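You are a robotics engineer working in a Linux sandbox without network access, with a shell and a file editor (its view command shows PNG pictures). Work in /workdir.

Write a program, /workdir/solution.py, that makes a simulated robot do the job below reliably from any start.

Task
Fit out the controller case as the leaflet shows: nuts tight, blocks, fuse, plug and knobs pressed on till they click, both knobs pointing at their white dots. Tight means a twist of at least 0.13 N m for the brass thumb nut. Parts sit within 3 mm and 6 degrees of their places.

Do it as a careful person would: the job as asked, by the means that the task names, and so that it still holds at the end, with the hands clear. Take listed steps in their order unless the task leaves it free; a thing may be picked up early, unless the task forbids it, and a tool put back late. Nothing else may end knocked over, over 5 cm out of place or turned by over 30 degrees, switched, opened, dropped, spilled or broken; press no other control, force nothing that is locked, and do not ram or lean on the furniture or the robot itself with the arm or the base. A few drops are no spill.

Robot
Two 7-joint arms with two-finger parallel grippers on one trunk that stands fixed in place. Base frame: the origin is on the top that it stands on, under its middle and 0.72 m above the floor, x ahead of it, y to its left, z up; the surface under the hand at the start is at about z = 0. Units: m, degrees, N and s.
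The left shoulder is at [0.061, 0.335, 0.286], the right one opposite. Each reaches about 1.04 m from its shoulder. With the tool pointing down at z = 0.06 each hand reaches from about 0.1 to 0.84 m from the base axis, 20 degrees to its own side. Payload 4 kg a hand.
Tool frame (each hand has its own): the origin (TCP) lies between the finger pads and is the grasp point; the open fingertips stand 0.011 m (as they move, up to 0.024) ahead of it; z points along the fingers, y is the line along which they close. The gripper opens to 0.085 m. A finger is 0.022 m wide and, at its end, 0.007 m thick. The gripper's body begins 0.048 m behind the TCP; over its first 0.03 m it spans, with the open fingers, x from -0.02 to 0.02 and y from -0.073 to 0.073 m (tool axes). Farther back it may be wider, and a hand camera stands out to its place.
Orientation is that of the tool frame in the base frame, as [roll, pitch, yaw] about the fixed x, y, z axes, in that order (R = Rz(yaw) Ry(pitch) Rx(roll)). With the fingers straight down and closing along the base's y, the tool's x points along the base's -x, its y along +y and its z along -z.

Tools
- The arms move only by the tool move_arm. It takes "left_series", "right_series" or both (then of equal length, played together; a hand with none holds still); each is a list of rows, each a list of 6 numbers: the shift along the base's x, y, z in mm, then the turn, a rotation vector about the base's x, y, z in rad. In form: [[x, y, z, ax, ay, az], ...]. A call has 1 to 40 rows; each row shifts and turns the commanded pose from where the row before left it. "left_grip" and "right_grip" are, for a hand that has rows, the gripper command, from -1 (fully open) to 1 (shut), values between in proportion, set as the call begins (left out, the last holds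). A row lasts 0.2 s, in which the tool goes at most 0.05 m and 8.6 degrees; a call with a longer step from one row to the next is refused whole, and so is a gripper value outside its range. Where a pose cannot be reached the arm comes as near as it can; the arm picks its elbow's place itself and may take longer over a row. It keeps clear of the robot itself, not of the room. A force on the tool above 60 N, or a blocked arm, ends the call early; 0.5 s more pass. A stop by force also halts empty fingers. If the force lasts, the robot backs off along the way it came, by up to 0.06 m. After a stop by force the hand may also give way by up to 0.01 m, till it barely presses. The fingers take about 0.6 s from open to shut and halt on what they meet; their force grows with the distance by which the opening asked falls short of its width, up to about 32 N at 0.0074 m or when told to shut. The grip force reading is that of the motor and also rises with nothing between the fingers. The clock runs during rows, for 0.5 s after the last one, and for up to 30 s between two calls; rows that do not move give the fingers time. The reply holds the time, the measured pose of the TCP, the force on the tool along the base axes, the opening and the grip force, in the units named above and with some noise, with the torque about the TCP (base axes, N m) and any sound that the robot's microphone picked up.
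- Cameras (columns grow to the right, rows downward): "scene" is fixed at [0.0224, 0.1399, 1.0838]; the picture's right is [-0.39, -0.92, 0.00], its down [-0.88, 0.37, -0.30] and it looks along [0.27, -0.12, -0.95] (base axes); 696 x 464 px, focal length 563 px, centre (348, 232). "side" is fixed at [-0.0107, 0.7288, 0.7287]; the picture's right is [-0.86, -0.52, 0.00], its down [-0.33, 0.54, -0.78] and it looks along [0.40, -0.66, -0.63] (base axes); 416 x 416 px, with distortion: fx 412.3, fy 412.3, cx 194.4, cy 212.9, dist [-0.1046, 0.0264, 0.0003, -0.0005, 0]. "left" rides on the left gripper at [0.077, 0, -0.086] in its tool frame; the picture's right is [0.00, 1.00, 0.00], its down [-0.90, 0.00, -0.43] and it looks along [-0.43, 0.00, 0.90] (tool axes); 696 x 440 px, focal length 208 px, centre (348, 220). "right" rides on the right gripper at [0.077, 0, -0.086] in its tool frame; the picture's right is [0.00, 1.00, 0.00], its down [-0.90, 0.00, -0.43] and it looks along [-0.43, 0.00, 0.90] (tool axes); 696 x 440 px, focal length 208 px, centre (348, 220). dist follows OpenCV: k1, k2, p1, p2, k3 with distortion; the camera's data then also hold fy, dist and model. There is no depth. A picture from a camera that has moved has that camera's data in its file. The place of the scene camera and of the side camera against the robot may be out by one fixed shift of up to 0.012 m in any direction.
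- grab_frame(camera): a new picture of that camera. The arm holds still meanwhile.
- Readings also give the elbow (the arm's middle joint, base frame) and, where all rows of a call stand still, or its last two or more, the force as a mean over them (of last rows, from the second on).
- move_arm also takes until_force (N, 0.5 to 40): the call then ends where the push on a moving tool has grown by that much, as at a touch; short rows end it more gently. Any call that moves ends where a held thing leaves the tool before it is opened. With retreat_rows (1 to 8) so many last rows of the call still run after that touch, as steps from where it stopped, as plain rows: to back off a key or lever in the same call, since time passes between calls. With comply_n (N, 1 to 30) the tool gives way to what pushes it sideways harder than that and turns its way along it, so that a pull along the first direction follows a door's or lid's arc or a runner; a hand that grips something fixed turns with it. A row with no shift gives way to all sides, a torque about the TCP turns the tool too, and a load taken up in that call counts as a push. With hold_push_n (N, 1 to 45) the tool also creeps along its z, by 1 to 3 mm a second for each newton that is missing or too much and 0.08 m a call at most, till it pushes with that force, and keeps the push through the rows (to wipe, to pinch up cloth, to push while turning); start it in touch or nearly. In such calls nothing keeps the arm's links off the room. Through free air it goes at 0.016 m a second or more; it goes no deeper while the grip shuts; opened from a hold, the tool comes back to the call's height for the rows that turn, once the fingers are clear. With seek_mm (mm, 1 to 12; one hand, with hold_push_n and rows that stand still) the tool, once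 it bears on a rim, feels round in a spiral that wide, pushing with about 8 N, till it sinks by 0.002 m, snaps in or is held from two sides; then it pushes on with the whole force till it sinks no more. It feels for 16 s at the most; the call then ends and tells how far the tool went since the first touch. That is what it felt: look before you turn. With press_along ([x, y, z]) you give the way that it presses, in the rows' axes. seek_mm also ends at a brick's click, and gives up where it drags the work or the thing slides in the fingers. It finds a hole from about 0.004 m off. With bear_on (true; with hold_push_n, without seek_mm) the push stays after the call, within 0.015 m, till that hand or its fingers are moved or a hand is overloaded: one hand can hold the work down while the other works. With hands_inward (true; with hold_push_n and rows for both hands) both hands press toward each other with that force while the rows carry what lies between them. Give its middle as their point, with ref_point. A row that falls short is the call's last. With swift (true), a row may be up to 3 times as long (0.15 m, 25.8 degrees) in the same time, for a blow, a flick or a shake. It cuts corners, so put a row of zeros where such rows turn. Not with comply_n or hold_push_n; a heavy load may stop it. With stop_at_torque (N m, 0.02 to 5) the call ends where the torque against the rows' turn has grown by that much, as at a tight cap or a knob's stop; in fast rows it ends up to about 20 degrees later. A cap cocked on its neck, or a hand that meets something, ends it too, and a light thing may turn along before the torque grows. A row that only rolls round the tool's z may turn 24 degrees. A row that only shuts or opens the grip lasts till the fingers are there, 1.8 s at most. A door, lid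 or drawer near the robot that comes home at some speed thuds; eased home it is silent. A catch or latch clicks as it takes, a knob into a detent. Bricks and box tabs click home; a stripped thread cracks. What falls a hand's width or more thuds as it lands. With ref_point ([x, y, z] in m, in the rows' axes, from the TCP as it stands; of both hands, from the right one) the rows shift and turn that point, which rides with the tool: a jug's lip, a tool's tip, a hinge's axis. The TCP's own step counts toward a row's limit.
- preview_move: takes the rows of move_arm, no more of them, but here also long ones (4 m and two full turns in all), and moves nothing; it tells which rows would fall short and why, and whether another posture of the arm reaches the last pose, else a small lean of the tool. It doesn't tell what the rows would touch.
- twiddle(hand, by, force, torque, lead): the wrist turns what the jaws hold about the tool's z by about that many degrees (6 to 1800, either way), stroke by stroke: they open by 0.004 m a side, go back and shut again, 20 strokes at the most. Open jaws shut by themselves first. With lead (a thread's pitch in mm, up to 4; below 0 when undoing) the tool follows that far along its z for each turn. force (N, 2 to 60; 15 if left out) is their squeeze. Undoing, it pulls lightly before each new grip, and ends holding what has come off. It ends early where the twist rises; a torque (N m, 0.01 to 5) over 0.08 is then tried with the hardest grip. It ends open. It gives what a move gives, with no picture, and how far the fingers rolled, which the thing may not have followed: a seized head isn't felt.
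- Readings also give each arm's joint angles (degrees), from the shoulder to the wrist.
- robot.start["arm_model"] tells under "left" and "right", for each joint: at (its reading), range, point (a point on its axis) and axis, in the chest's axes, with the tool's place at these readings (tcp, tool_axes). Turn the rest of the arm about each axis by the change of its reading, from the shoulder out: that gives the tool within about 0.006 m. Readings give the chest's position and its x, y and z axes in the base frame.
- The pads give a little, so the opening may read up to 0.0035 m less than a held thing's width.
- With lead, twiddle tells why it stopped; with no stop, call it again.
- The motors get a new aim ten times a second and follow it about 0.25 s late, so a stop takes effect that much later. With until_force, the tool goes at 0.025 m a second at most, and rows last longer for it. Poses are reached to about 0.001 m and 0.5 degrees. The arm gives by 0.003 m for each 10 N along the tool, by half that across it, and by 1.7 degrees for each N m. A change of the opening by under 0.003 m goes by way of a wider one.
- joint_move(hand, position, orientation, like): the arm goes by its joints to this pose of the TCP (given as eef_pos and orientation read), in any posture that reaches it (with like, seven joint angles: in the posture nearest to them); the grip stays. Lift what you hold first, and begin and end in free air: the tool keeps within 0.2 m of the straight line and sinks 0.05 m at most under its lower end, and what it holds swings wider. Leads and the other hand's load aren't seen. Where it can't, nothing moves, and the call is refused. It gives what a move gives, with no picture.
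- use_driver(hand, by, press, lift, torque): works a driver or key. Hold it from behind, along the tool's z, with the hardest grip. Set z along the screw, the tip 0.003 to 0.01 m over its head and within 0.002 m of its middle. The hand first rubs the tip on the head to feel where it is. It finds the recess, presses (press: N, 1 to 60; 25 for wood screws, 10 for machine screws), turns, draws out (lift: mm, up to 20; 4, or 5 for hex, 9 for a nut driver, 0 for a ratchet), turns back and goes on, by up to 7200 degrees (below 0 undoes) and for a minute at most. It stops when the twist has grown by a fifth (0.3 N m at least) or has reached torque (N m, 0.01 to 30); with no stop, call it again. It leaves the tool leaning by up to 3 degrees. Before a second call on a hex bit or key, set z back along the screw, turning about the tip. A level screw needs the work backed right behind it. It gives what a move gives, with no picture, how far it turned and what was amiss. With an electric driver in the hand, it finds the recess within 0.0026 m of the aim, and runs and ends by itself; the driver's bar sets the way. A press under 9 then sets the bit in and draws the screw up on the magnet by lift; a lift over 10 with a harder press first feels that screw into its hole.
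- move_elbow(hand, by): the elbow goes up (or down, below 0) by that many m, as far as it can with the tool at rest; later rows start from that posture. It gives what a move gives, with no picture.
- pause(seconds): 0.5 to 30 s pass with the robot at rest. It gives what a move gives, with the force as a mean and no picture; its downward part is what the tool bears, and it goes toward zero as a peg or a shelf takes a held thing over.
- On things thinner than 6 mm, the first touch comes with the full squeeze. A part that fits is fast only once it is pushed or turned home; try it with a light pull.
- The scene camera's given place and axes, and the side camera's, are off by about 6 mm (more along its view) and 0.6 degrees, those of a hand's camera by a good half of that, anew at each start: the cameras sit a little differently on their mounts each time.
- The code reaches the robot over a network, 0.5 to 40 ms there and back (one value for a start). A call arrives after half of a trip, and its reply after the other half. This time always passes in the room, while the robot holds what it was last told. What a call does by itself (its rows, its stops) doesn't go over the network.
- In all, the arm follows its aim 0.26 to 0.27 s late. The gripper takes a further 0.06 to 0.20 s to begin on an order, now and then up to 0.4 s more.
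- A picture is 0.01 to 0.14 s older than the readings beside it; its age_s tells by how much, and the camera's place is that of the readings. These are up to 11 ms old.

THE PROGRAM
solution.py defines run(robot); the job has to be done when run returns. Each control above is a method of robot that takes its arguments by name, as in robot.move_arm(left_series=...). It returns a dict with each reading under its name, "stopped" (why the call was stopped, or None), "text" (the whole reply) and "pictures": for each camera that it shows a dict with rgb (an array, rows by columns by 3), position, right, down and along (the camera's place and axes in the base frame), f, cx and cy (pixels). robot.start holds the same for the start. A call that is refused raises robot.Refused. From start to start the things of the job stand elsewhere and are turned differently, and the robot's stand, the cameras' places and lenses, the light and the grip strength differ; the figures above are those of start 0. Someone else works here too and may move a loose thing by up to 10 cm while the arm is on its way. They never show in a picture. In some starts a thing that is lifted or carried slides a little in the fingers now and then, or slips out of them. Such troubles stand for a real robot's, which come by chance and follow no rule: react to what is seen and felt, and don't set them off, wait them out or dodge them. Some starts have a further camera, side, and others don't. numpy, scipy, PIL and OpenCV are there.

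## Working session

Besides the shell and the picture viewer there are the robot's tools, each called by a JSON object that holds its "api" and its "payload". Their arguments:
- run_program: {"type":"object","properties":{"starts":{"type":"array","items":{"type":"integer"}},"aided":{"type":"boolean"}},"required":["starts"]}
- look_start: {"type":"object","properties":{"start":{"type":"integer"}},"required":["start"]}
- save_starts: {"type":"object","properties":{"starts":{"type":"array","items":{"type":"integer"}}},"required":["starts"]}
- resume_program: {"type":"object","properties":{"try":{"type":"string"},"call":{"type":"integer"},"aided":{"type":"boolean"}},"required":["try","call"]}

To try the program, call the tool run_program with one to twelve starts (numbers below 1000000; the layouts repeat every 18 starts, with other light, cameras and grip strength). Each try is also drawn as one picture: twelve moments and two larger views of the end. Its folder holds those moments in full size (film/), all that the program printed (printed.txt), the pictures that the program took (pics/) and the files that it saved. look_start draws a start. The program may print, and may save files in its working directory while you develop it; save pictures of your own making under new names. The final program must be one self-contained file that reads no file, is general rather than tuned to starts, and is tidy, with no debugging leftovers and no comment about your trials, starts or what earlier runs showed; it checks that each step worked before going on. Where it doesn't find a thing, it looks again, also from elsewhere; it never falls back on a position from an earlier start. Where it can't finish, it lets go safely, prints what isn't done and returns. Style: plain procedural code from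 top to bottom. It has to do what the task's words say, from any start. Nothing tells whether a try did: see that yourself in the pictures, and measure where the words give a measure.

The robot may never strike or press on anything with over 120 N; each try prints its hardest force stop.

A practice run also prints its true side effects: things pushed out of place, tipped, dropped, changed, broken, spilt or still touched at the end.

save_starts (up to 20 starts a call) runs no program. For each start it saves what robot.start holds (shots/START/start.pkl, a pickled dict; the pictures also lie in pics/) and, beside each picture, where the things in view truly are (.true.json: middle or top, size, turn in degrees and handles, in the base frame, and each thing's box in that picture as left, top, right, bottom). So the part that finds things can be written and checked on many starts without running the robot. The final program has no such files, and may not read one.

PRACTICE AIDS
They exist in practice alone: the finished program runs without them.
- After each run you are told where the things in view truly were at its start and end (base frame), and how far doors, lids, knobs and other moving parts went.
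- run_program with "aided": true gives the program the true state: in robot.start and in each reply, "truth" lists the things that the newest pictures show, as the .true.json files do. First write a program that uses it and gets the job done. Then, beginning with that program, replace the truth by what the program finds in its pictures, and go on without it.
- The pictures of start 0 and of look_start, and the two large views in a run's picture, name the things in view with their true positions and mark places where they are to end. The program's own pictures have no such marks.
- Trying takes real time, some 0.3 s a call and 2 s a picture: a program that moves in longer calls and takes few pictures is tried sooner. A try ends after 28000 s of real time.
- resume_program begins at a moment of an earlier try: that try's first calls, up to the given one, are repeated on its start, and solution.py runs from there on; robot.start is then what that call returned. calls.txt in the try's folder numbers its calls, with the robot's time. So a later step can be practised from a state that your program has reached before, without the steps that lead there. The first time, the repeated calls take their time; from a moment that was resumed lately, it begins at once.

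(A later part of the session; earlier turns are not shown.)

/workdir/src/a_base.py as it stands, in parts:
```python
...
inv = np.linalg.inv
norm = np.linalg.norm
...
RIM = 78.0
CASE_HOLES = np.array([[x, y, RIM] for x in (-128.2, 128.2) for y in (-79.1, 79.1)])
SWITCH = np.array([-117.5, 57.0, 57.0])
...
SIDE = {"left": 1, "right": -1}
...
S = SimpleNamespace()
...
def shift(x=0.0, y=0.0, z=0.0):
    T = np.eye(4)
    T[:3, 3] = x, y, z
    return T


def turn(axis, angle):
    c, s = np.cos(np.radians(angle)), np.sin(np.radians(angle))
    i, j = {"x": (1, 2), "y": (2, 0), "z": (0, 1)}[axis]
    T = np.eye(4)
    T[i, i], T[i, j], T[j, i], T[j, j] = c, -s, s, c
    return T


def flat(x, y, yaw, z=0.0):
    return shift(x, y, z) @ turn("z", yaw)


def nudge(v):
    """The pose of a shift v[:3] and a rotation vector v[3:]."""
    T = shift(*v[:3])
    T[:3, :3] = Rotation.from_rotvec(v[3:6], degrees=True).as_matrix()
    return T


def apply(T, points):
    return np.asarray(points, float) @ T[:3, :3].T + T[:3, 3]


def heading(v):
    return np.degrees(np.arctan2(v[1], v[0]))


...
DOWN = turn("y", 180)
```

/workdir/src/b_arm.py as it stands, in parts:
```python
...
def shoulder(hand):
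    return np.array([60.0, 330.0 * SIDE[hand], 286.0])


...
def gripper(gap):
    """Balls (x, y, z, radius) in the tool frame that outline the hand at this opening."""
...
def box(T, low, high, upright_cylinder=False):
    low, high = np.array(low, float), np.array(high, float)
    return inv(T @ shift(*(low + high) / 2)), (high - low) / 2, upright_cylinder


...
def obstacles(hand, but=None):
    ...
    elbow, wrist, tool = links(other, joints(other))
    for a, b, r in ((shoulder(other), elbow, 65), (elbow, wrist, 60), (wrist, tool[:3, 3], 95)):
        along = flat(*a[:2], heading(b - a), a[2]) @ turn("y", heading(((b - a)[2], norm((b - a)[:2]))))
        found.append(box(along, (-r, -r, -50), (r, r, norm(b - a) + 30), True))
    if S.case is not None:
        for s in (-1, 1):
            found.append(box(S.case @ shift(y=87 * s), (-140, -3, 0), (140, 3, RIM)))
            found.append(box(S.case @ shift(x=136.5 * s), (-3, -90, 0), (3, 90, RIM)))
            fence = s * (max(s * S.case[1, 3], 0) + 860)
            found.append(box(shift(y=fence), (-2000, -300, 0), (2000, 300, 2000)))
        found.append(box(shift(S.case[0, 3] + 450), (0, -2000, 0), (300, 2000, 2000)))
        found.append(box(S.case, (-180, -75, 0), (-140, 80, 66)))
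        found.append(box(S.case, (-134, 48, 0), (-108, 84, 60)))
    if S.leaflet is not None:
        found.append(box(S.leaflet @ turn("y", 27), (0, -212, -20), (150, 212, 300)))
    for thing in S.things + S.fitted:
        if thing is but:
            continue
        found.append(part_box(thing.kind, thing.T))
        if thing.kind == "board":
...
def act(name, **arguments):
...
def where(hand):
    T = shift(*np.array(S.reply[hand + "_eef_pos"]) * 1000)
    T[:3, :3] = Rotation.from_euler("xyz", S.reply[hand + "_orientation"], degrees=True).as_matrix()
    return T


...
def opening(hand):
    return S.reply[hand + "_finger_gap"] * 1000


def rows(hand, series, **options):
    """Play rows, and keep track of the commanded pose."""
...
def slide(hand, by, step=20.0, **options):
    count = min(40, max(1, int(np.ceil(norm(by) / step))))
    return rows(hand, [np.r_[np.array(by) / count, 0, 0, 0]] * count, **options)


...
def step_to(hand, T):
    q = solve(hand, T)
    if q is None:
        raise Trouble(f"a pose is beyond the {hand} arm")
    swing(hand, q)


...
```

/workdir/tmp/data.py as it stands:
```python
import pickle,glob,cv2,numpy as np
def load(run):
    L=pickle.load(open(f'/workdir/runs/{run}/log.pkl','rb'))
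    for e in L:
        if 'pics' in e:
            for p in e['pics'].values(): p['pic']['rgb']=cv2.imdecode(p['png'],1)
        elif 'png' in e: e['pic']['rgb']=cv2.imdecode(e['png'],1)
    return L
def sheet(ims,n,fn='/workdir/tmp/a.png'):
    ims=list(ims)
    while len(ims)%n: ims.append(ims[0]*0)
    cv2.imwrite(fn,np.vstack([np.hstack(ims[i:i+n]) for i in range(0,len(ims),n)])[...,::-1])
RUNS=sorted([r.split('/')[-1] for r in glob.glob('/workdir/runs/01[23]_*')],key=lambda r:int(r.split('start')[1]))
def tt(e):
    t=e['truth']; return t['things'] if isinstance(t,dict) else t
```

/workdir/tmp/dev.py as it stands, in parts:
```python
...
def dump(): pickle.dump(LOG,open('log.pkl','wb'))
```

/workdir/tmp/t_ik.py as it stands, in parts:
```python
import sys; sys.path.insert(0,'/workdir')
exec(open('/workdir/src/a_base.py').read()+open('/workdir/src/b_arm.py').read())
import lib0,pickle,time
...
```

View /workdir/tmp/a.png

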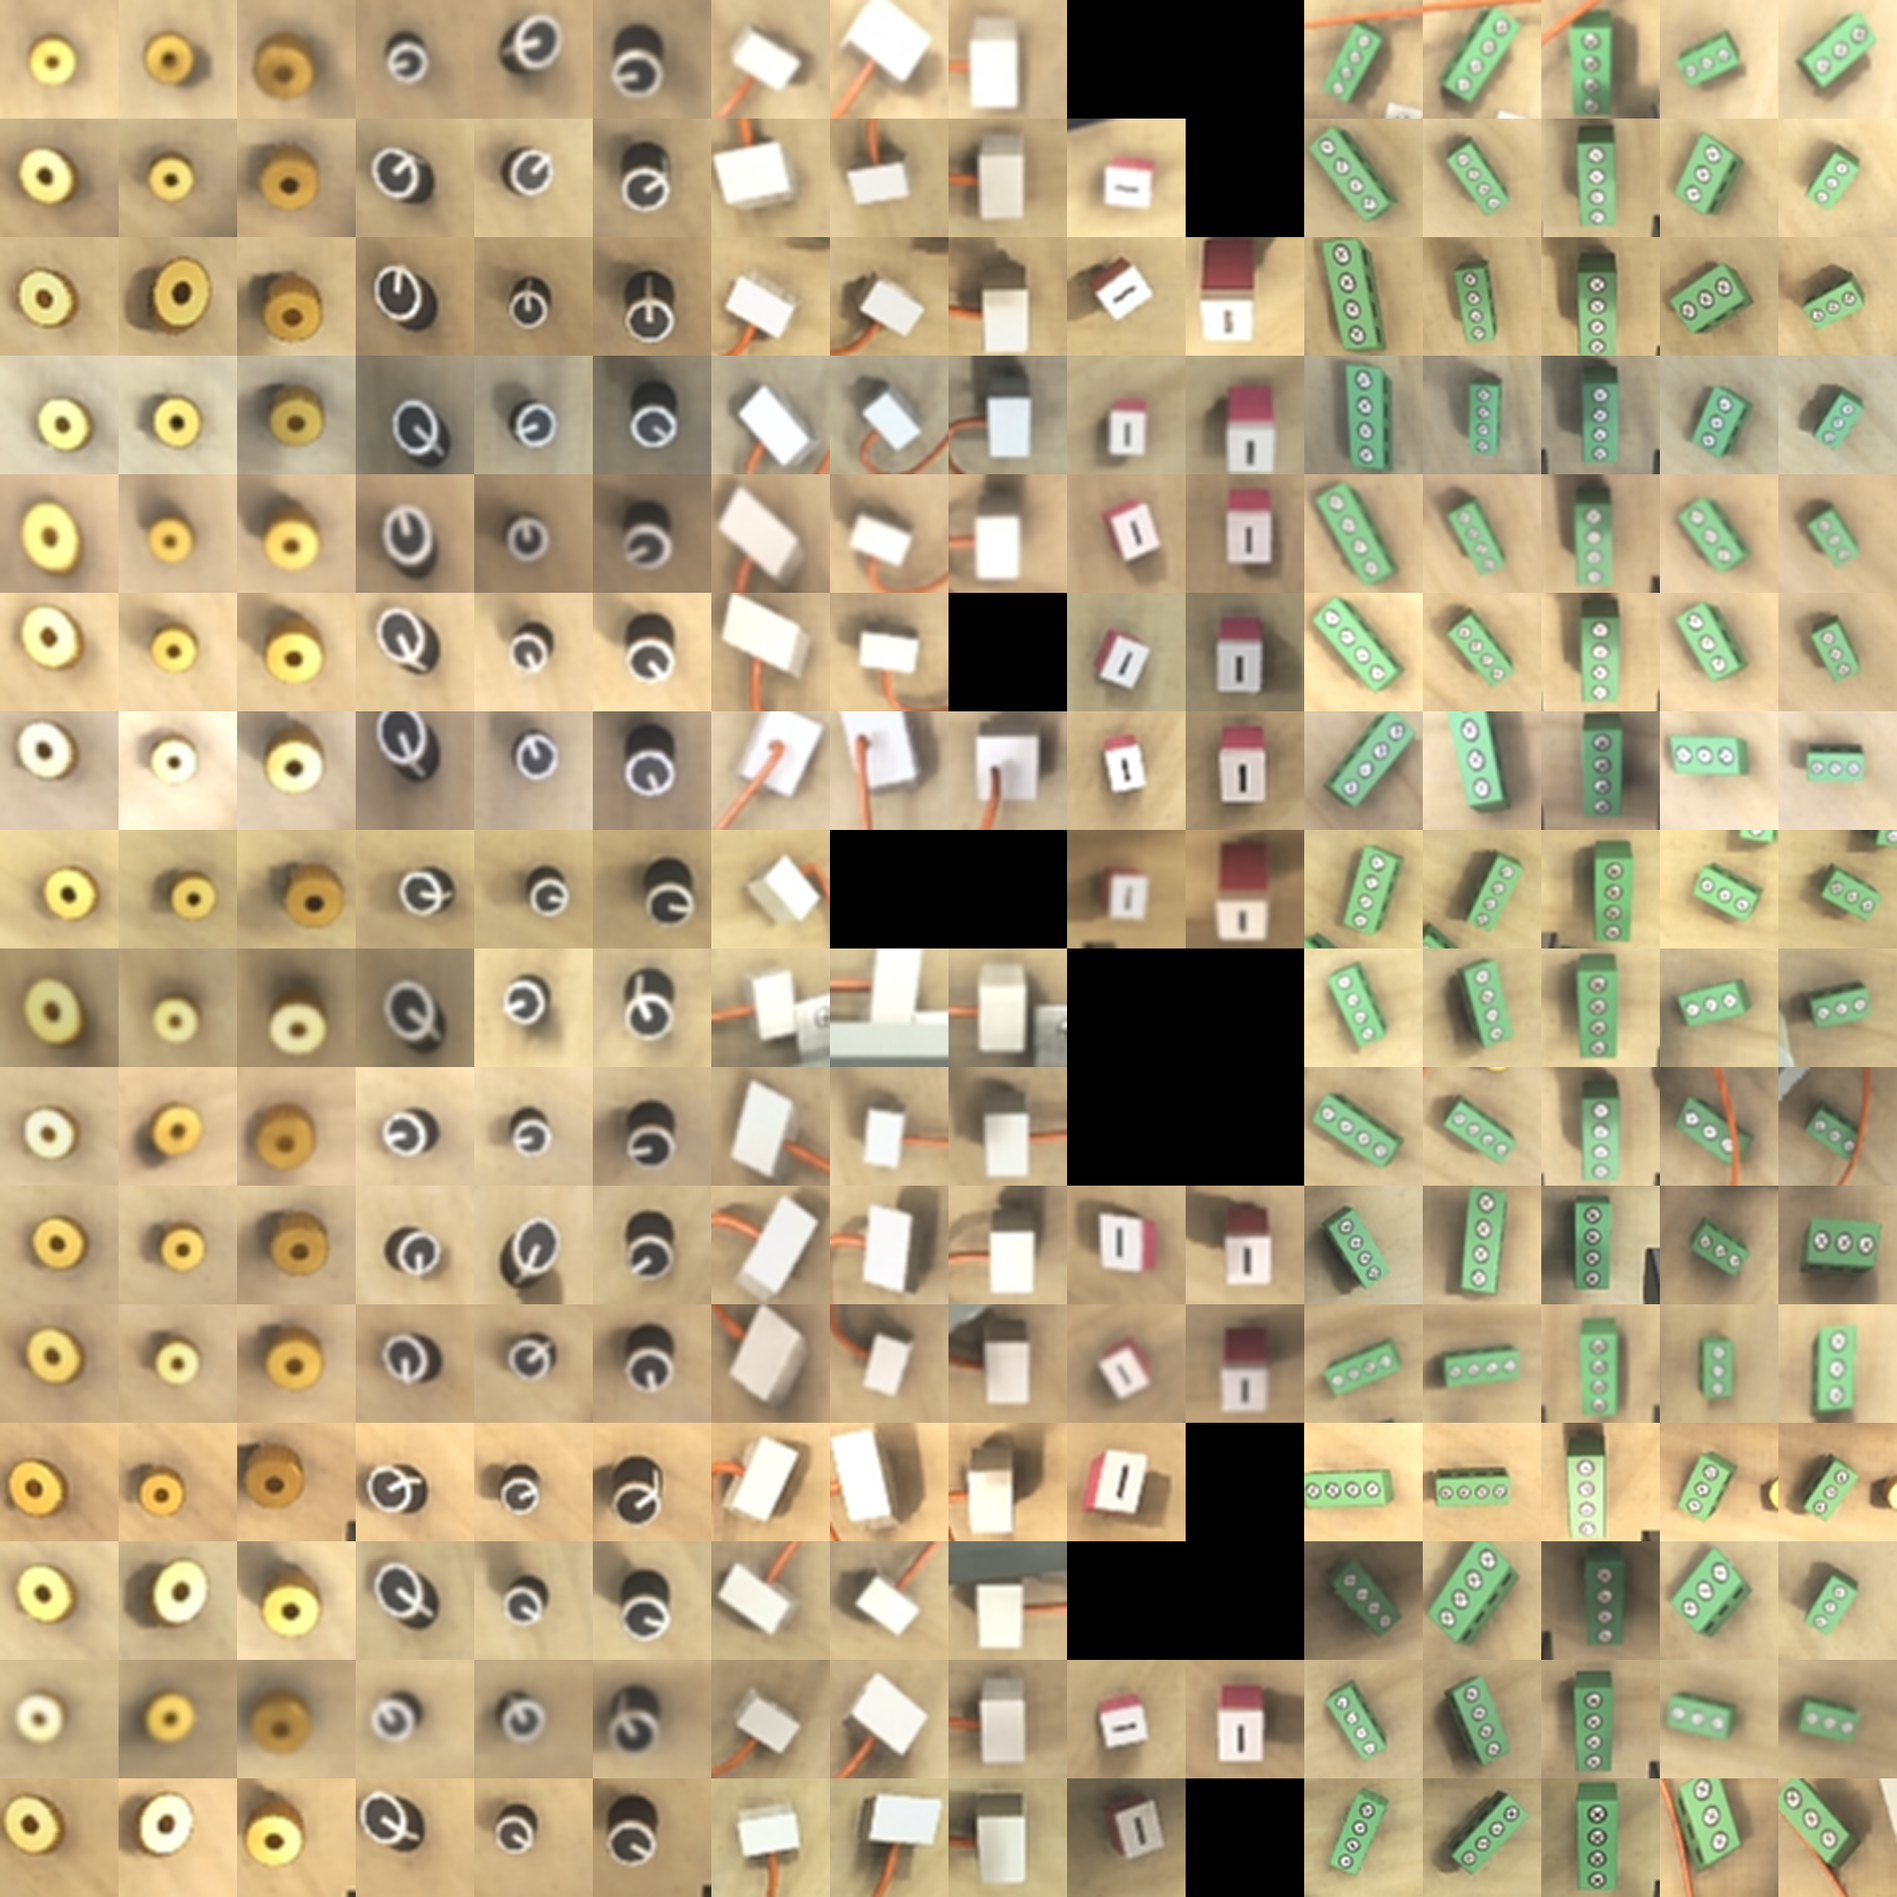

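```bash
cd /workdir; cat > src/c_see.py <<'E'


# ---------------------------------------------------------------- pictures

def view_of(picture, hand=None):
    """A picture with its camera; the pixels that the fingers cover are marked as not free."""
    u, _, v = np.linalg.svd(np.array([picture["right"], picture["down"], picture["along"]]).T)
    given = shift(*np.array(picture["position"]) * 1000)
    given[:3, :3] = u @ v
    rgb = picture["rgb"].astype(np.float32)
    view = SimpleNamespace(rgb=rgb, given=given, hand=hand, f=picture["f"], free=np.ones(rgb.shape[:2], np.float32),
                           centre=np.array([picture["cx"], picture["cy"]]) - 0.5)
    if hand:
        balls = gripper(opening(hand))
        for side in (-1, 1):
            finger = balls[(balls[:, 3] == 0) & (balls[:, 1] * side >= 0), :3]
            for piece in (finger[finger[:, 2] > -25], finger[finger[:, 2] < -10]):
                hull = cv2.convexHull(project(view, apply(where(hand), piece)).astype(np.int32))
                cv2.fillConvexPoly(view.free, hull, 0)
        view.free[360:] = 0
        view.free = cv2.erode(view.free, np.ones((7, 7)))
    return view


def camera(view):
    return view.given @ S.mount[view.hand]


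def project(view, points):
    T = camera(view)
    p = (points - T[:3, 3]) @ T[:3, :3]
    return p[..., :2] / np.maximum(p[..., 2:], 1e-3) * view.f + view.centre


def ground(view, pixels, z):
    """Where the rays through these pixels meet the level plane at height z."""
    T = camera(view)
    rays = (np.asarray(pixels) - view.centre) / view.f @ T[:3, :2].T + T[:3, 2]
    return T[:3, 3] + rays * (z - T[2, 3]) / np.minimum(rays[..., 2:], -1e-3)


def sample(image, pixels):
    """The image's values at a 2-D array of pixel positions; zero outside."""
    pixels = np.clip(pixels, -9, 9999).astype(np.float32)
    return cv2.remap(image, pixels[..., 0], pixels[..., 1], cv2.INTER_LINEAR)


def plane(T, half_x, half_y, step):
    """A raster of points in the x-y plane of a frame, x along its columns."""
    x, y = np.meshgrid(np.arange(-half_x, half_x + step / 2, step), np.arange(-half_y, half_y + step / 2, step))
    return apply(T, np.stack([x, y, 0 * x], -1))


def sweep(feature, points, step, pattern, half, yaws):
    """The best score and flat pose of a pattern(x, y) on a feature map over a raster of points."""
    best = (-np.inf, None)
    for yaw in yaws:
        local = plane(turn("z", -yaw), half, half, step)
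        template = pattern(local[..., 0], local[..., 1]).astype(np.float32)
        _, score, _, (i, j) = cv2.minMaxLoc(cv2.matchTemplate(feature, template, cv2.TM_CCORR))
        if score > best[0]:
            x, y, z = points[j + len(local) // 2, i + len(local) // 2]
            best = (score, flat(x, y, yaw, z))
    return best


def spot(view, T, radii, reach):
    """The pixel of a round mark near the origin of T, or None.

    radii: where it turns from dark to bright, and back to dark.
    """
    step, size = 0.4, 0.4 * np.ceil((radii[1] + (2 if radii[1] < 99 else -94)) / 0.4)
    pixels = project(view, plane(T, size + reach, size + reach, step))
    n = len(pixels) // 2
    if sample(view.free, pixels)[n - 6:n + 7, n - 6:n + 7].min() < 1:
        return None
    r = norm(plane(np.eye(4), size, size, step), axis=2)
    template = cv2.GaussianBlur(((r >= radii[0]) & (r < radii[1])).astype(np.float32), (0, 0), 1.5)
    match = cv2.matchTemplate(sample(view.rgb.sum(2), pixels), template, cv2.TM_CCOEFF_NORMED)
    _, score, _, (i, j) = cv2.minMaxLoc(match)
    if score < 0.65 or min(i, j) == 0 or max(i, j) == len(match) - 1:
        return None
    fine = [(c - a) / (2 * (2 * b - a - c) + 1e-9) for a, b, c in (match[j, i - 1:i + 2], match[j - 1:j + 2, i])]
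    return project(view, apply(T, np.r_[(np.array([i, j]) + fine) * step - reach, 0]))


def sightings(views, T, marks, reach):
    found = [(view, point, spot(view, T @ shift(*point), radii, reach)) for view in views for point, radii in marks]
    return [f for f in found if f[2] is not None]


def misfit(seen, T):
    return np.concatenate([project(view, apply(T, point)) - pixel for view, point, pixel in seen])


# ---------------------------------------------------------------- the case

def rim_pattern(x, y):
    d = np.abs(np.maximum(np.abs(x) - 136.5, np.abs(y) - 87))
    line, beside = d < 3.5, (d > 7) & (d < 16)
    return line / line.sum() - beside / beside.sum()


def guess_case(view):
    """The score and pose of the likeliest rim: a bright line in the blue channel."""
    points = plane(shift(450, 0, RIM), 600, 900, 3)
    pixels = project(view, points)
    blue = np.log(sample(view.rgb[..., 2], pixels) + 20)
    ridge = np.clip(cv2.morphologyEx(blue, cv2.MORPH_TOPHAT, np.ones((5, 5))), 0, 0.25)
    ridge *= cv2.erode(sample(view.free, pixels), np.ones((5, 5)))
    return sweep(ridge, points, 3, rim_pattern, 183, np.arange(-90, 90, 2))


def calibrate(hand, views):
    """Fit the camera's true seat on the hand, and the case's pose, to the four lid screw holes."""
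    marks = [(hole, (2.6, 99)) for hole in CASE_HOLES]
    before, spread = S.mount[hand], np.array([4, 4, 4, 0.4, 0.4, 0.4])
    x = np.r_[np.zeros(6), S.case[:2, 3], heading(S.case[:2, 0])]

    def residuals(x):
        S.mount[hand] = nudge(x[:6])
        return np.r_[misfit(seen, flat(*x[6:])), 0.15 * x[:6] / spread]

    for reach, scale in ((16, 3), (6, 0.5), (2, 0.2)):
        seen = sightings(views, flat(*x[6:]), marks, reach)
        if len(seen) < 8:
            S.mount[hand] = before
            return None
        x = least_squares(residuals, x, loss="soft_l1", f_scale=scale).x
    if np.median(np.abs(residuals(x))) > 0.4:
        S.mount[hand] = before
        return None
    S.debug = (len(seen), np.sqrt(np.mean(residuals(x) ** 2)), x)
    return flat(*x[6:])
E
cat > tmp/env.py <<'E'
import sys,time; sys.path.insert(0,'/workdir/tmp')
from data import *
exec(''.join(open(f'/workdir/src/{n}.py').read() for n in SRC))
np.set_printoptions(suppress=True,precision=2,linewidth=200)
import json
S.mount={None:np.eye(4),'left':np.eye(4),'right':np.eye(4)}
def mk(e):
    S.reply=e['read']; return view_of(e['pic'],e['cam'])
def truecase(L):
    lead=[x for x in L[0]['truth'] if 'lead' in x['name']][0]; cs=[c for c in lead['corners'] if abs(c[2]-0.057)<0.0015]
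    c=np.array(cs[0])*1000-SWITCH; return flat(c[0],c[1],0)
E
cat > tmp/t_case.py <<'E'
SRC=['a_base','b_arm','c_see']
exec(open('/workdir/tmp/env.py').read())
for s in range(18):
    st=pickle.load(open(f'/workdir/shots/{s}/start.pkl','rb')); S.reply=st; out=[]; t=time.time()
    for cam in ('scene','left','right'):
        v=view_of(st['pictures'][cam],None if cam=='scene' else cam); sc,T=guess_case(v)
        out.append(f"{cam} {sc:.3f} ({T[0,3]:.0f},{T[1,3]:.0f},{heading(T[:2,0]):.0f})")
    print(s,*out,round(time.time()-t,1))
E
python tmp/t_case.py
```

```text
0 scene 0.138 (399,9,0) left 0.141 (390,15,0) right 0.158 (396,12,0) 0.6
1 scene 0.097 (705,-432,46) left 0.100 (696,-414,46) right 0.080 (702,-426,44) 0.6
2 scene 0.130 (387,21,0) left 0.157 (396,6,0) right 0.136 (396,12,0) 0.6
3 scene 0.145 (402,6,0) left 0.096 (399,6,0) right 0.147 (393,9,0) 0.6
4 scene 0.119 (393,24,0) left 0.083 (393,21,0) right 0.125 (399,12,0) 0.6
5 scene 0.137 (396,21,0) left 0.113 (393,9,0) right 0.117 (414,12,0) 0.6
6 scene 0.151 (399,18,0) left 0.122 (393,6,0) right 0.134 (396,9,0) 0.6
7 scene 0.129 (378,3,0) left 0.139 (390,3,0) right 0.116 (393,9,2) 0.6
8 scene 0.166 (279,27,0) left 0.081 (297,18,0) right 0.120 (294,12,0) 0.6
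9 scene 0.119 (393,-279,0) left 0.138 (396,-291,0) right 0.114 (393,-288,0) 0.6
10 scene 0.152 (342,0,0) left 0.141 (348,9,0) right 0.157 (345,9,0) 0.8
11 scene 0.144 (297,21,0) left 0.076 (294,12,0) right 0.110 (306,9,0) 0.7
12 scene 0.122 (396,21,0) left 0.100 (390,12,0) right 0.087 (393,9,0) 0.6
13 scene 0.149 (399,3,0) left 0.102 (399,3,0) right 0.124 (414,9,0) 0.6
14 scene 0.120 (390,24,0) left 0.104 (393,3,0) right 0.132 (393,12,0) 0.6
15 scene 0.122 (327,-234,0) left 0.111 (342,-249,0) right 0.055 (342,-246,0) 0.6
16 scene 0.138 (396,18,0) left 0.140 (396,12,0) right 0.129 (396,6,0) 0.6
17 scene 0.162 (351,-231,0) left 0.126 (339,-237,0) right 0.084 (345,-237,0) 0.8
```

```bash
cd /workdir; python - <<'E'
s=open('src/b_arm.py').read()
old=s[s.index("            fence = s * (max("):s.index("        found.append(box(S.case, (-180")]
s=s.replace(old,"""            fence = max(560, max(s * apply(inv(S.case), shoulder(name))[1] for name in SIDE) + 220)
            found.append(box(S.case @ shift(y=s * (fence + 300)), (-2000, -300, 0), (2000, 300, 2000)))
        found.append(box(S.case, (450, -2000, 0), (900, 2000, 2000)))
""")
open('src/b_arm.py','w').write(s)
E
cat > tmp/t_cal.py <<'E'
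SRC=['a_base','b_arm','c_see']
exec(open('/workdir/tmp/env.py').read())
CAL={}
for r in RUNS:
    L=load(r); CAL[r]={}
    for hand in ('right','left'):
        S.mount[hand]=np.eye(4)
        V=[mk(e) for e in L if e['tag']=='cal' and e['cam']==hand]
        if not V: continue
        S.case=guess_case(V[2] if len(V)>2 else V[0])[1]; t=time.time()
        T=calibrate(hand,V)
        print(r,hand,None if T is None else (S.debug[0],round(S.debug[1],2),S.debug[2]),round(time.time()-t,1))
        CAL[r][hand]=S.mount[hand]
        if T is not None: CAL[r]['case']=T
pickle.dump(CAL,open('/workdir/tmp/cal.pkl','wb'))
E
python tmp/t_cal.py
```

```text
012_start1 right (15, np.float64(0.16), array([   4.31,    0.78,    9.25,    0.3 ,   -0.04,    0.16,  696.92, -421.28,   44.97])) 0.2
013_start2 right (19, np.float64(0.15), array([ -2.72,  -1.89,   4.53,  -0.19,  -0.05,  -0.07, 395.45,   9.34,   0.26])) 0.3
013_start2 left (20, np.float64(0.15), array([  1.56,   0.98,   0.73,   0.13,   0.17,   0.52, 394.55,  10.1 ,  -0.06])) 0.3
013_start3 right (19, np.float64(0.16), array([  3.21,   2.02,   5.48,  -0.01,   0.26,  -0.14, 394.61,  10.6 ,  -0.06])) 0.3
013_start3 left (20, np.float64(0.16), array([  0.66,  -2.4 ,   3.88,   0.04,  -0.09,   0.4 , 395.72,  10.21,  -0.29])) 0.3
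013_start4 right (19, np.float64(0.27), array([ -2.59,  -1.83,   1.72,   0.48,   0.01,  -0.09, 395.23,   9.14,   0.29])) 0.3
013_start4 left (20, np.float64(0.28), array([ -0.09,   0.34,  -7.92,   0.11,   0.01,  -0.34, 394.45,  10.21,   0.23])) 0.3
013_start5 right (19, np.float64(0.2), array([ -1.36,   2.51,  -4.52,  -0.12,  -0.38,   0.02, 393.74,  10.24,   0.13])) 0.3
013_start5 left (20, np.float64(0.12), array([  1.13,   0.31,  -3.07,   0.02,   0.34,   0.13, 394.67,  10.95,  -0.16])) 0.3
013_start6 right (19, np.float64(0.24), array([  1.88,   0.6 ,  -4.87,   0.14,   0.01,  -0.31, 394.55,   9.03,   0.11])) 0.3
013_start6 left (20, np.float64(0.34), array([  1.43,   0.32,   3.43,  -0.27,   0.12,  -0.4 , 394.38,  10.2 ,   0.3 ])) 0.3
012_start7 right (19, np.float64(0.24), array([  1.33,   2.28,  -1.41,  -0.32,  -0.03,   0.42, 395.58,  10.13,  -0.05])) 0.3
012_start7 left (20, np.float64(0.1), array([ -0.16,   2.91,   5.78,  -0.04,   0.2 ,   0.03, 394.38,   9.09,  -0.  ])) 0.3
012_start8 right (20, np.float64(0.2), array([  1.39,  -0.38,   0.39,  -0.02,  -0.18,  -0.08, 295.66,   9.31,  -0.03])) 0.3
012_start8 left (20, np.float64(0.14), array([ -3.67,  -1.37,   0.54,   0.07,  -0.44,   0.01, 294.3 ,   9.57,   0.1 ])) 0.3
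013_start9 right (20, np.float64(0.21), array([   0.63,    1.31,    5.88,    0.17,   -0.03,   -0.04,  394.44, -289.59,   -0.02])) 0.3
013_start9 left (12, np.float64(0.18), array([  -1.93,   -2.62,    0.97,   -0.11,    0.37,    0.14,  395.51, -288.77,   -0.03])) 0.2
013_start10 right (20, np.float64(0.16), array([  3.21,  -0.04,   6.7 ,   0.28,  -0.25,   0.18, 346.29,   9.89,  -0.14])) 0.3
013_start10 left (20, np.float64(0.15), array([ -0.17,  -1.67,  -0.55,   0.27,   0.18,   0.19, 344.74,   9.4 ,  -0.14])) 0.3
013_start11 right (20, np.float64(0.25), array([  0.76,   0.37,  -5.08,  -0.13,   0.31,  -0.51, 294.9 ,   8.49,   0.36])) 0.3
013_start11 left (20, np.float64(0.21), array([ -1.54,  -1.11,  -1.31,  -0.13,   0.17,  -0.03, 293.71,   9.59,   0.09])) 0.3
013_start12 right (19, np.float64(0.19), array([  0.54,  -0.93,  -5.39,  -0.14,  -0.24,   0.42, 394.49,   9.57,  -0.15])) 0.3
013_start12 left (20, np.float64(0.17), array([  0.91,   1.82,  -0.94,  -0.1 ,  -0.03,  -0.02, 394.56,  10.55,   0.04])) 0.4
013_start13 right (19, np.float64(0.13), array([  1.49,  -4.02,  -0.55,   0.08,   0.09,  -0.08, 395.16,  11.15,   0.11])) 0.3
013_start13 left (20, np.float64(0.15), array([  4.54,  -2.7 ,   1.46,  -0.05,   0.12,   0.25, 395.44,  10.  ,   0.04])) 0.3
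013_start14 right (19, np.float64(0.23), array([ -0.84,   3.37,  -2.99,   0.37,  -0.37,   0.51, 394.26,   9.54,  -0.01])) 0.3
013_start14 left (20, np.float64(0.19), array([  2.01,   0.7 ,   4.19,   0.22,   0.23,  -0.24, 394.75,  10.86,  -0.01])) 0.3
012_start15 right (20, np.float64(0.14), array([   1.34,   -0.09,   -0.38,   -0.13,    0.13,    0.1 ,  345.49, -240.61,    0.25])) 0.3
012_start15 left (20, np.float64(0.16), array([   3.07,   -1.62,    3.81,   -0.4 ,    0.53,   -0.17,  344.23, -240.79,    0.23])) 0.3
013_start18 right (19, np.float64(0.27), array([  1.88,   0.1 ,  11.  ,  -0.13,   0.16,  -0.47, 394.74,  10.97,   0.3 ])) 0.3
013_start18 left (20, np.float64(0.32), array([  6.22,   2.07,   4.12,  -0.26,  -0.02,  -0.11, 395.52,  10.4 ,  -0.13])) 0.3
```

```bash
cd /workdir; cat > tmp/t_cal2.py <<'E'
SRC=['a_base','b_arm','c_see']
exec(open('/workdir/tmp/env.py').read())
CAL=pickle.load(open('/workdir/tmp/cal.pkl','rb'))
marks=[(h,(2.6,99)) for h in CASE_HOLES]
for r in RUNS[1:]:
    L=load(r)
    for hand in ('right','left'):
        S.mount[hand]=CAL[r][hand]; E=[e for e in L if e['tag']=='cal' and e['cam']==hand]; V=[mk(e) for e in E]
        seen=sightings(V,CAL[r]['case'],marks,4); out=[]
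        for name,idx in (('base',[]),('f',[9]),('k',[10]),('c',[11,12]),('z',[13]),('all',[9,10,11,12,13])):
            def res(y):
                x=np.zeros(14); x[list(range(9))+idx]=y; o=[]
                for v,p,px in seen:
                    T=v.given@nudge(x[:6]); q=(apply(flat(*x[6:9],x[13]),p)-T[:3,3])@T[:3,:3]; n=q[:2]/q[2]
                    o.append(n*(1+x[10]*(n@n))*v.f*(1+x[9])+v.centre+x[11:13]-px)
                return np.concatenate(o)
            c=CAL[r]['case']; s=least_squares(res,np.r_[np.zeros(6),c[0,3],c[1,3],0,np.zeros(len(idx))])
            out.append(f"{name} {np.sqrt(np.mean(s.fun**2)):.2f}"+(str(np.round(s.x[9:],3)) if name in 'fk' else ''))
        print(r[4:],hand,E[0]['pic']['f'],'age',np.round([e['pic']['age_s'] for e in E[:2]],2),*out)
E
python tmp/t_cal2.py
```

```text
start2 right 207.6 age [0.03 0.04] base 0.16 f 0.13[0.] k 0.15[-0.] c 0.16 z 0.15 all 0.13
start2 left 207.6 age [0.02 0.04] base 0.15 f 0.15[0.] k 0.14[-0.] c 0.13 z 0.15 all 0.12
start3 right 207.6 age [0.11 0.1 ] base 0.17 f 0.15[0.] k 0.16[-0.] c 0.16 z 0.16 all 0.13
start3 left 207.6 age [0.11 0.12] base 0.16 f 0.16[-0.] k 0.16[-0.] c 0.15 z 0.15 all 0.13
start4 right 207.6 age [0.11 0.13] base 0.27 f 0.27[0.] k 0.27[-0.] c 0.26 z 0.25 all 0.24
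start4 left 207.6 age [0.12 0.13] base 0.28 f 0.28[-0.] k 0.28[-0.] c 0.26 z 0.26 all 0.23
start5 right 207.6 age [0.04 0.04] base 0.20 f 0.20[0.] k 0.19[-0.] c 0.19 z 0.19 all 0.17
start5 left 207.6 age [0.04 0.02] base 0.12 f 0.12[0.] k 0.11[-0.] c 0.12 z 0.12 all 0.10
start6 right 207.6 age [0.1 0.1] base 0.24 f 0.24[0.] k 0.24[-0.] c 0.24 z 0.24 all 0.23
start6 left 207.6 age [0.09 0.12] base 0.35 f 0.34[0.] k 0.35[0.] c 0.34 z 0.29 all 0.23
start7 right 207.6 age [0.03 0.05] base 0.24 f 0.24[0.] k 0.21[-0.] c 0.20 z 0.24 all 0.17
start7 left 207.6 age [0.04 0.03] base 0.10 f 0.10[0.] k 0.10[-0.] c 0.09 z 0.10 all 0.09
start8 right 207.6 age [0.05 0.02] base 0.21 f 0.21[0.] k 0.19[-0.] c 0.21 z 0.21 all 0.17
start8 left 207.6 age [0.04 0.02] base 0.14 f 0.13[0.] k 0.14[-0.] c 0.14 z 0.14 all 0.13
start9 right 207.6 age [0.04 0.05] base 0.22 f 0.21[0.] k 0.19[-0.] c 0.21 z 0.21 all 0.17
start9 left 207.6 age [0.02 0.01] base 0.20 f 0.14[0.01] k 0.20[-0.] c 0.19 z 0.19 all 0.07
start10 right 207.6 age [0.05 0.04] base 0.16 f 0.16[-0.] k 0.15[-0.] c 0.15 z 0.15 all 0.14
start10 left 207.6 age [0.02 0.04] base 0.16 f 0.15[0.] k 0.14[-0.] c 0.16 z 0.15 all 0.13
start11 right 207.6 age [0.05 0.05] base 0.26 f 0.25[0.] k 0.25[-0.] c 0.25 z 0.23 all 0.22
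start11 left 207.6 age [0.02 0.03] base 0.22 f 0.19[0.] k 0.21[-0.] c 0.21 z 0.21 all 0.18
start12 right 207.6 age [0.02 0.03] base 0.19 f 0.19[0.] k 0.16[-0.] c 0.18 z 0.16 all 0.14
start12 left 207.6 age [0.03 0.04] base 0.18 f 0.17[0.] k 0.17[-0.] c 0.17 z 0.17 all 0.16
start13 right 207.6 age [0.03 0.03] base 0.14 f 0.14[0.] k 0.13[-0.] c 0.13 z 0.13 all 0.12
start13 left 207.6 age [0.04 0.01] base 0.15 f 0.15[0.] k 0.15[-0.] c 0.15 z 0.14 all 0.13
start14 right 207.6 age [0.07 0.09] base 0.23 f 0.22[-0.] k 0.22[-0.] c 0.21 z 0.22 all 0.20
start14 left 207.6 age [0.09 0.09] base 0.19 f 0.18[0.] k 0.19[-0.] c 0.19 z 0.19 all 0.16
start15 right 207.6 age [0.03 0.06] base 0.15 f 0.13[0.] k 0.15[-0.] c 0.15 z 0.14 all 0.12
start15 left 207.6 age [0.02 0.02] base 0.17 f 0.14[0.] k 0.17[-0.] c 0.16 z 0.14 all 0.11
start18 right 207.6 age [0.11 0.11] base 0.27 f 0.27[0.] k 0.26[-0.] c 0.27 z 0.27 all 0.24
start18 left 207.6 age [0.12 0.1 ] base 0.33 f 0.33[-0.] k 0.33[-0.] c 0.32 z 0.32 all 0.31
```

```bash
cd /workdir; cat > tmp/t_cal3.py <<'E'
SRC=['a_base','b_arm','c_see']
exec(open('/workdir/tmp/env.py').read())
CAL=pickle.load(open('/workdir/tmp/cal.pkl','rb'))
marks=[(h,(2.6,99)) for h in CASE_HOLES]
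for r in ('013_start18','013_start13'):
    L=load(r); hand='left'; S.mount[hand]=CAL[r][hand]
    for e in L:
        if e['tag']=='cal' and e['cam']==hand:
            v=mk(e); D=inv(where(hand))@v.given
            seen=sightings([v],CAL[r]['case'],marks,4)
            print(r,D[:3,3],Rotation.from_matrix(D[:3,:3]).as_euler('zxy',degrees=True),misfit(seen,CAL[r]['case']))
E
python tmp/t_cal3.py
```

```text
013_start18 [ 77.    -0.41 -86.3 ] [ 90.05   0.03 -25.55] [ 0.17 -0.22 -0.03  0.06  0.04 -0.14  0.22  0.01]
013_start18 [ 76.85  -0.81 -86.44] [ 90.03  -0.02 -25.52] [ 0.91  0.16 -0.47  0.73]
013_start18 [ 76.65  -0.36 -86.2 ] [ 90.03   0.03 -25.55] [-0.2   0.03 -0.24  0.14 -0.26 -0.08 -0.15  0.04]
013_start18 [ 76.95   0.85 -86.17] [ 90.07   0.01 -25.48] [ 0.01  0.12  0.05  0.03 -0.2   0.1  -0.3  -0.01]
013_start18 [ 76.6    0.55 -86.6 ] [ 90.03   0.04 -25.4 ] [ 1.43 -0.25 -0.47 -0.16]
013_start18 [ 76.32   0.17 -86.33] [ 90.03  -0.04 -25.44] [ 0.16  0.07  0.25 -0.08  0.06 -0.08]
013_start13 [ 77.2   -0.48 -86.37] [ 89.99  -0.03 -25.49] [-0.15 -0.05 -0.3   0.08 -0.07 -0.12  0.14  0.07]
013_start13 [ 77.1   -0.68 -86.37] [ 90.01  -0.05 -25.57] [0.33 0.01 0.17 0.22]
013_start13 [ 76.78  -0.45 -86.13] [ 90.02  -0.01 -25.48] [-0.15 -0.15 -0.2   0.01 -0.19 -0.19 -0.01 -0.17]
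013_start13 [ 76.55   0.62 -86.37] [ 89.98   0.   -25.47] [ 0.08  0.11  0.13 -0.04 -0.15  0.17 -0.17  0.04]
013_start13 [ 76.3    0.82 -86.3 ] [ 89.96   0.03 -25.38] [-0.17 -0.11  0.01 -0.11]
013_start13 [ 75.99  -0.07 -86.4 ] [ 89.99  -0.05 -25.4 ] [ 0.25  0.21  0.35  0.08  0.02  0.05  0.14 -0.02]
```

```bash
cd /workdir; cat > tmp/x1.py <<'E'

def run(robot):
    np.set_printoptions(suppress=True,precision=1)
    S.robot=robot; S.reply=robot.start; S.clicked=False; S.working=None; S.fitted=[]; S.things=[]; S.case=flat(395,10,0); S.leaflet=None
    S.aim={h:where(h) for h in SIDE}; h='right'; rng=np.random.default_rng(0)
    def e(T): return (where(h)-T)[:3,3]
    for i in range(8):
        T=flat(395+rng.uniform(-60,60),rng.uniform(-40,40),rng.choice([90,70,110]),170)@DOWN
        step_to(h,T); o=[e(T)]
        for k in range(2): act('pause',seconds=0.5); o.append(e(T))
        T=shift(z=-60)@T; step_to(h,T); o.append(e(T))
        for k in range(2): act('pause',seconds=0.5); o.append(e(T))
        if i%2: step_to(h,T); o.append(e(T)); act('pause',seconds=0.5); o.append(e(T))
        else:
            rows(h,[np.r_[-e(T),0,0,0]]); o.append(e(T)); act('pause',seconds=0.5); o.append(e(T))
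        print(i,*o)
        o=[]
        for k in range(4):
            slide(h,(0,0,-3),1.5,until_force=5); T=shift(z=-3)@T; o.append(e(T))
        print('    down',*o,S.reply['time_s'])
E
cat src/a_base.py src/b_arm.py tmp/x1.py > solution.py
```

```text
(no output)
```

{"api": "run_program", "payload": {"starts": [0], "aided": true}}

```text
start 0: the program ran to its end; ended at 115 s after 96 calls; force stops 0; side effects: none; picture: runs/014_start0/film.png
truly, at the start (base frame, m): circuit board middle [0.431, -0.301, 0.018], turned -85.0 degrees; brass thumb nut middle [0.282, 0.323, 0.008], turned -88.0 degrees; brass thumb nut middle [0.379, 0.336, 0.008], turned 110.0 degrees; brass thumb nut middle [0.326, 0.183, 0.008], turned 108.0 degrees; four-way terminal block middle [0.216, 0.226, 0.011], turned -41.0 degrees; three-way terminal block middle [0.381, 0.137, 0.011], turned -152.0 degrees; four-way terminal block middle [0.265, 0.173, 0.011], turned -29.0 degrees; pointer knob middle [0.431, 0.143, 0.01], turned -65.0 degrees; pointer knob middle [0.433, 0.318, 0.01], turned -153.0 degrees; cube fuse middle [0.064, -0.058, 0.011], turned 6.0 degrees; switch plug middle [0.393, 0.213, 0.009], turned 40.0 degrees; folded orange t-shirt middle [0.399, 0.548, 0.029], turned -89.0 degrees; folded orange t-shirt middle [0.406, 0.551, 0.009], turned -91.0 degrees; orange switch lead middle [0.335, 0.132, 0.03]; controller leaflet middle [0.679, 0.01, 0.133], turned -90.0 degrees
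truly, at the end (base frame, m): circuit board middle [0.431, -0.301, 0.018], turned -85.0 degrees; brass thumb nut middle [0.282, 0.323, 0.008], turned -88.0 degrees; brass thumb nut middle [0.379, 0.336, 0.008], turned 110.0 degrees; brass thumb nut middle [0.326, 0.183, 0.008], turned 108.0 degrees; four-way terminal block middle [0.216, 0.226, 0.011], turned -41.0 degrees; three-way terminal block middle [0.381, 0.137, 0.011], turned -152.0 degrees; four-way terminal block middle [0.265, 0.173, 0.011], turned -29.0 degrees; pointer knob middle [0.431, 0.143, 0.01], turned -65.0 degrees; pointer knob middle [0.433, 0.318, 0.01], turned -153.0 degrees; cube fuse middle [0.064, -0.058, 0.011], turned 6.0 degrees; switch plug middle [0.393, 0.213, 0.009], turned 40.0 degrees; orange switch lead middle [0.335, 0.132, 0.03]; controller leaflet middle [0.679, 0.01, 0.133], turned -90.0 degrees; folded orange t-shirt middle [0.399, 0.548, 0.029], turned -89.0 degrees; folded orange t-shirt middle [0.406, 0.551, 0.009], turned -91.0 degrees
0 [-0.   0.   0.1] [-0.   0.   0.2] [-0.   0.   0.2] [ 0.1 -0.5 -0.5] [-0.   0.   0.1] [-0.  0.  0.] [-0.  0.  0.] [-0.  0.  0.]
    down [ 0.4 -0.1  0.6] [0.6 0.3 0.5] [ 0.5  0.2 -0.2] [ 0.4 -0.7  0.4] 25.1
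1 [0.1 0.2 0.5] [ 0.  -0.2  0.1] [ 0.  -0.2  0.2] [ 0.3 -0.2  0.2] [ 0.3 -0.3  0.1] [ 0.3 -0.2  0.1] [ 0.3 -0.2  0.1] [ 0.3 -0.3  0.1]
    down [-0.8 -0.6 -0.2] [-0.4  0.8  0.6] [-0.6  0.1 -0.4] [-0.2  0.4 -1.1] 37.5
2 [ 0.5 -0.4  0. ] [ 0.1 -0.3 -0.1] [ 0.1 -0.3 -0.1] [ 0.2  0.4 -0.4] [0.1 0.2 0.1] [0.1 0.2 0. ] [-0.9  0.5  0. ] [-0.8  0.4  0.1]
    down [-1.1  0.3  0.3] [-0.1 -0.  -0.5] [-0.2 -0.5  0. ] [ 1.1 -1.  -0.5] 50.8
3 [-0.1  0.3  0.8] [0.4 0.2 0.1] [0.4 0.2 0.2] [ 0.4 -0.4  0. ] [ 0.4 -0.3  0.5] [ 0.3 -0.3  0.4] [ 0.3 -0.3  0.4] [ 0.3 -0.3  0.4]
    down [-0.   0.7 -0.2] [-0.1  0.8 -0.3] [-0.4 -0.4  0.5] [-0.1  0.7  0.2] 63.0
4 [ 0.2 -0.7  0.2] [ 0.1 -0.4  0. ] [ 0.1 -0.4  0.1] [ 0.2 -0.1 -0.6] [ 0.4 -0.1 -0.1] [ 0.4 -0.1 -0.2] [-0.7 -0.  -0.4] [-0.6 -0.2 -0.5]
    down [-0.3  0.3  0.2] [-0.2  0.4 -0.5] [-0.2  0.5  0.3] [-0.4  1.5 -0.9] 76.4
5 [-0.1 -0.1  0.6] [ 0.2 -0.2  0.3] [ 0.2 -0.2  0.4] [-0.4 -0.4 -0.5] [-0.  -0.2  0.3] [-0.1 -0.2  0.2] [-0.1 -0.2  0.2] [-0.1 -0.2  0.2]
    down [-0.1 -0.4 -0.8] [-0.  -0.2 -0.4] [-0.3 -0.1 -0.6] [-0.2  0.3  0.3] 89.7
6 [ 0.  -0.2  0.1] [-0.1 -0.2 -0.4] [-0.1 -0.2 -0.3] [-0.1  0.7  0. ] [0.  0.3 0.2] [0.  0.3 0.1] [0.  0.3 0.1] [0.  0.3 0.1]
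    down [ 0.1 -0.1 -0.6] [ 0.3 -0.2 -1.3] [ 0.1 -0.2 -0.2] [-0.9  0.1  0.4] 102.4
7 [0.2 0.2 0.7] [-0.1  0.3  0. ] [-0.1  0.3  0.1] [ 0.1  0.3 -0.6] [0.  0.1 0.3] [ 0.  -0.   0.3] [0.  0.1 0.3] [0.  0.1 0.3]
    down [-0.1 -0.9  0.4] [0.4 0.1 0.1] [ 0.3  0.2 -0.6] [-0.4 -1.1 -0.5] 115.1
```

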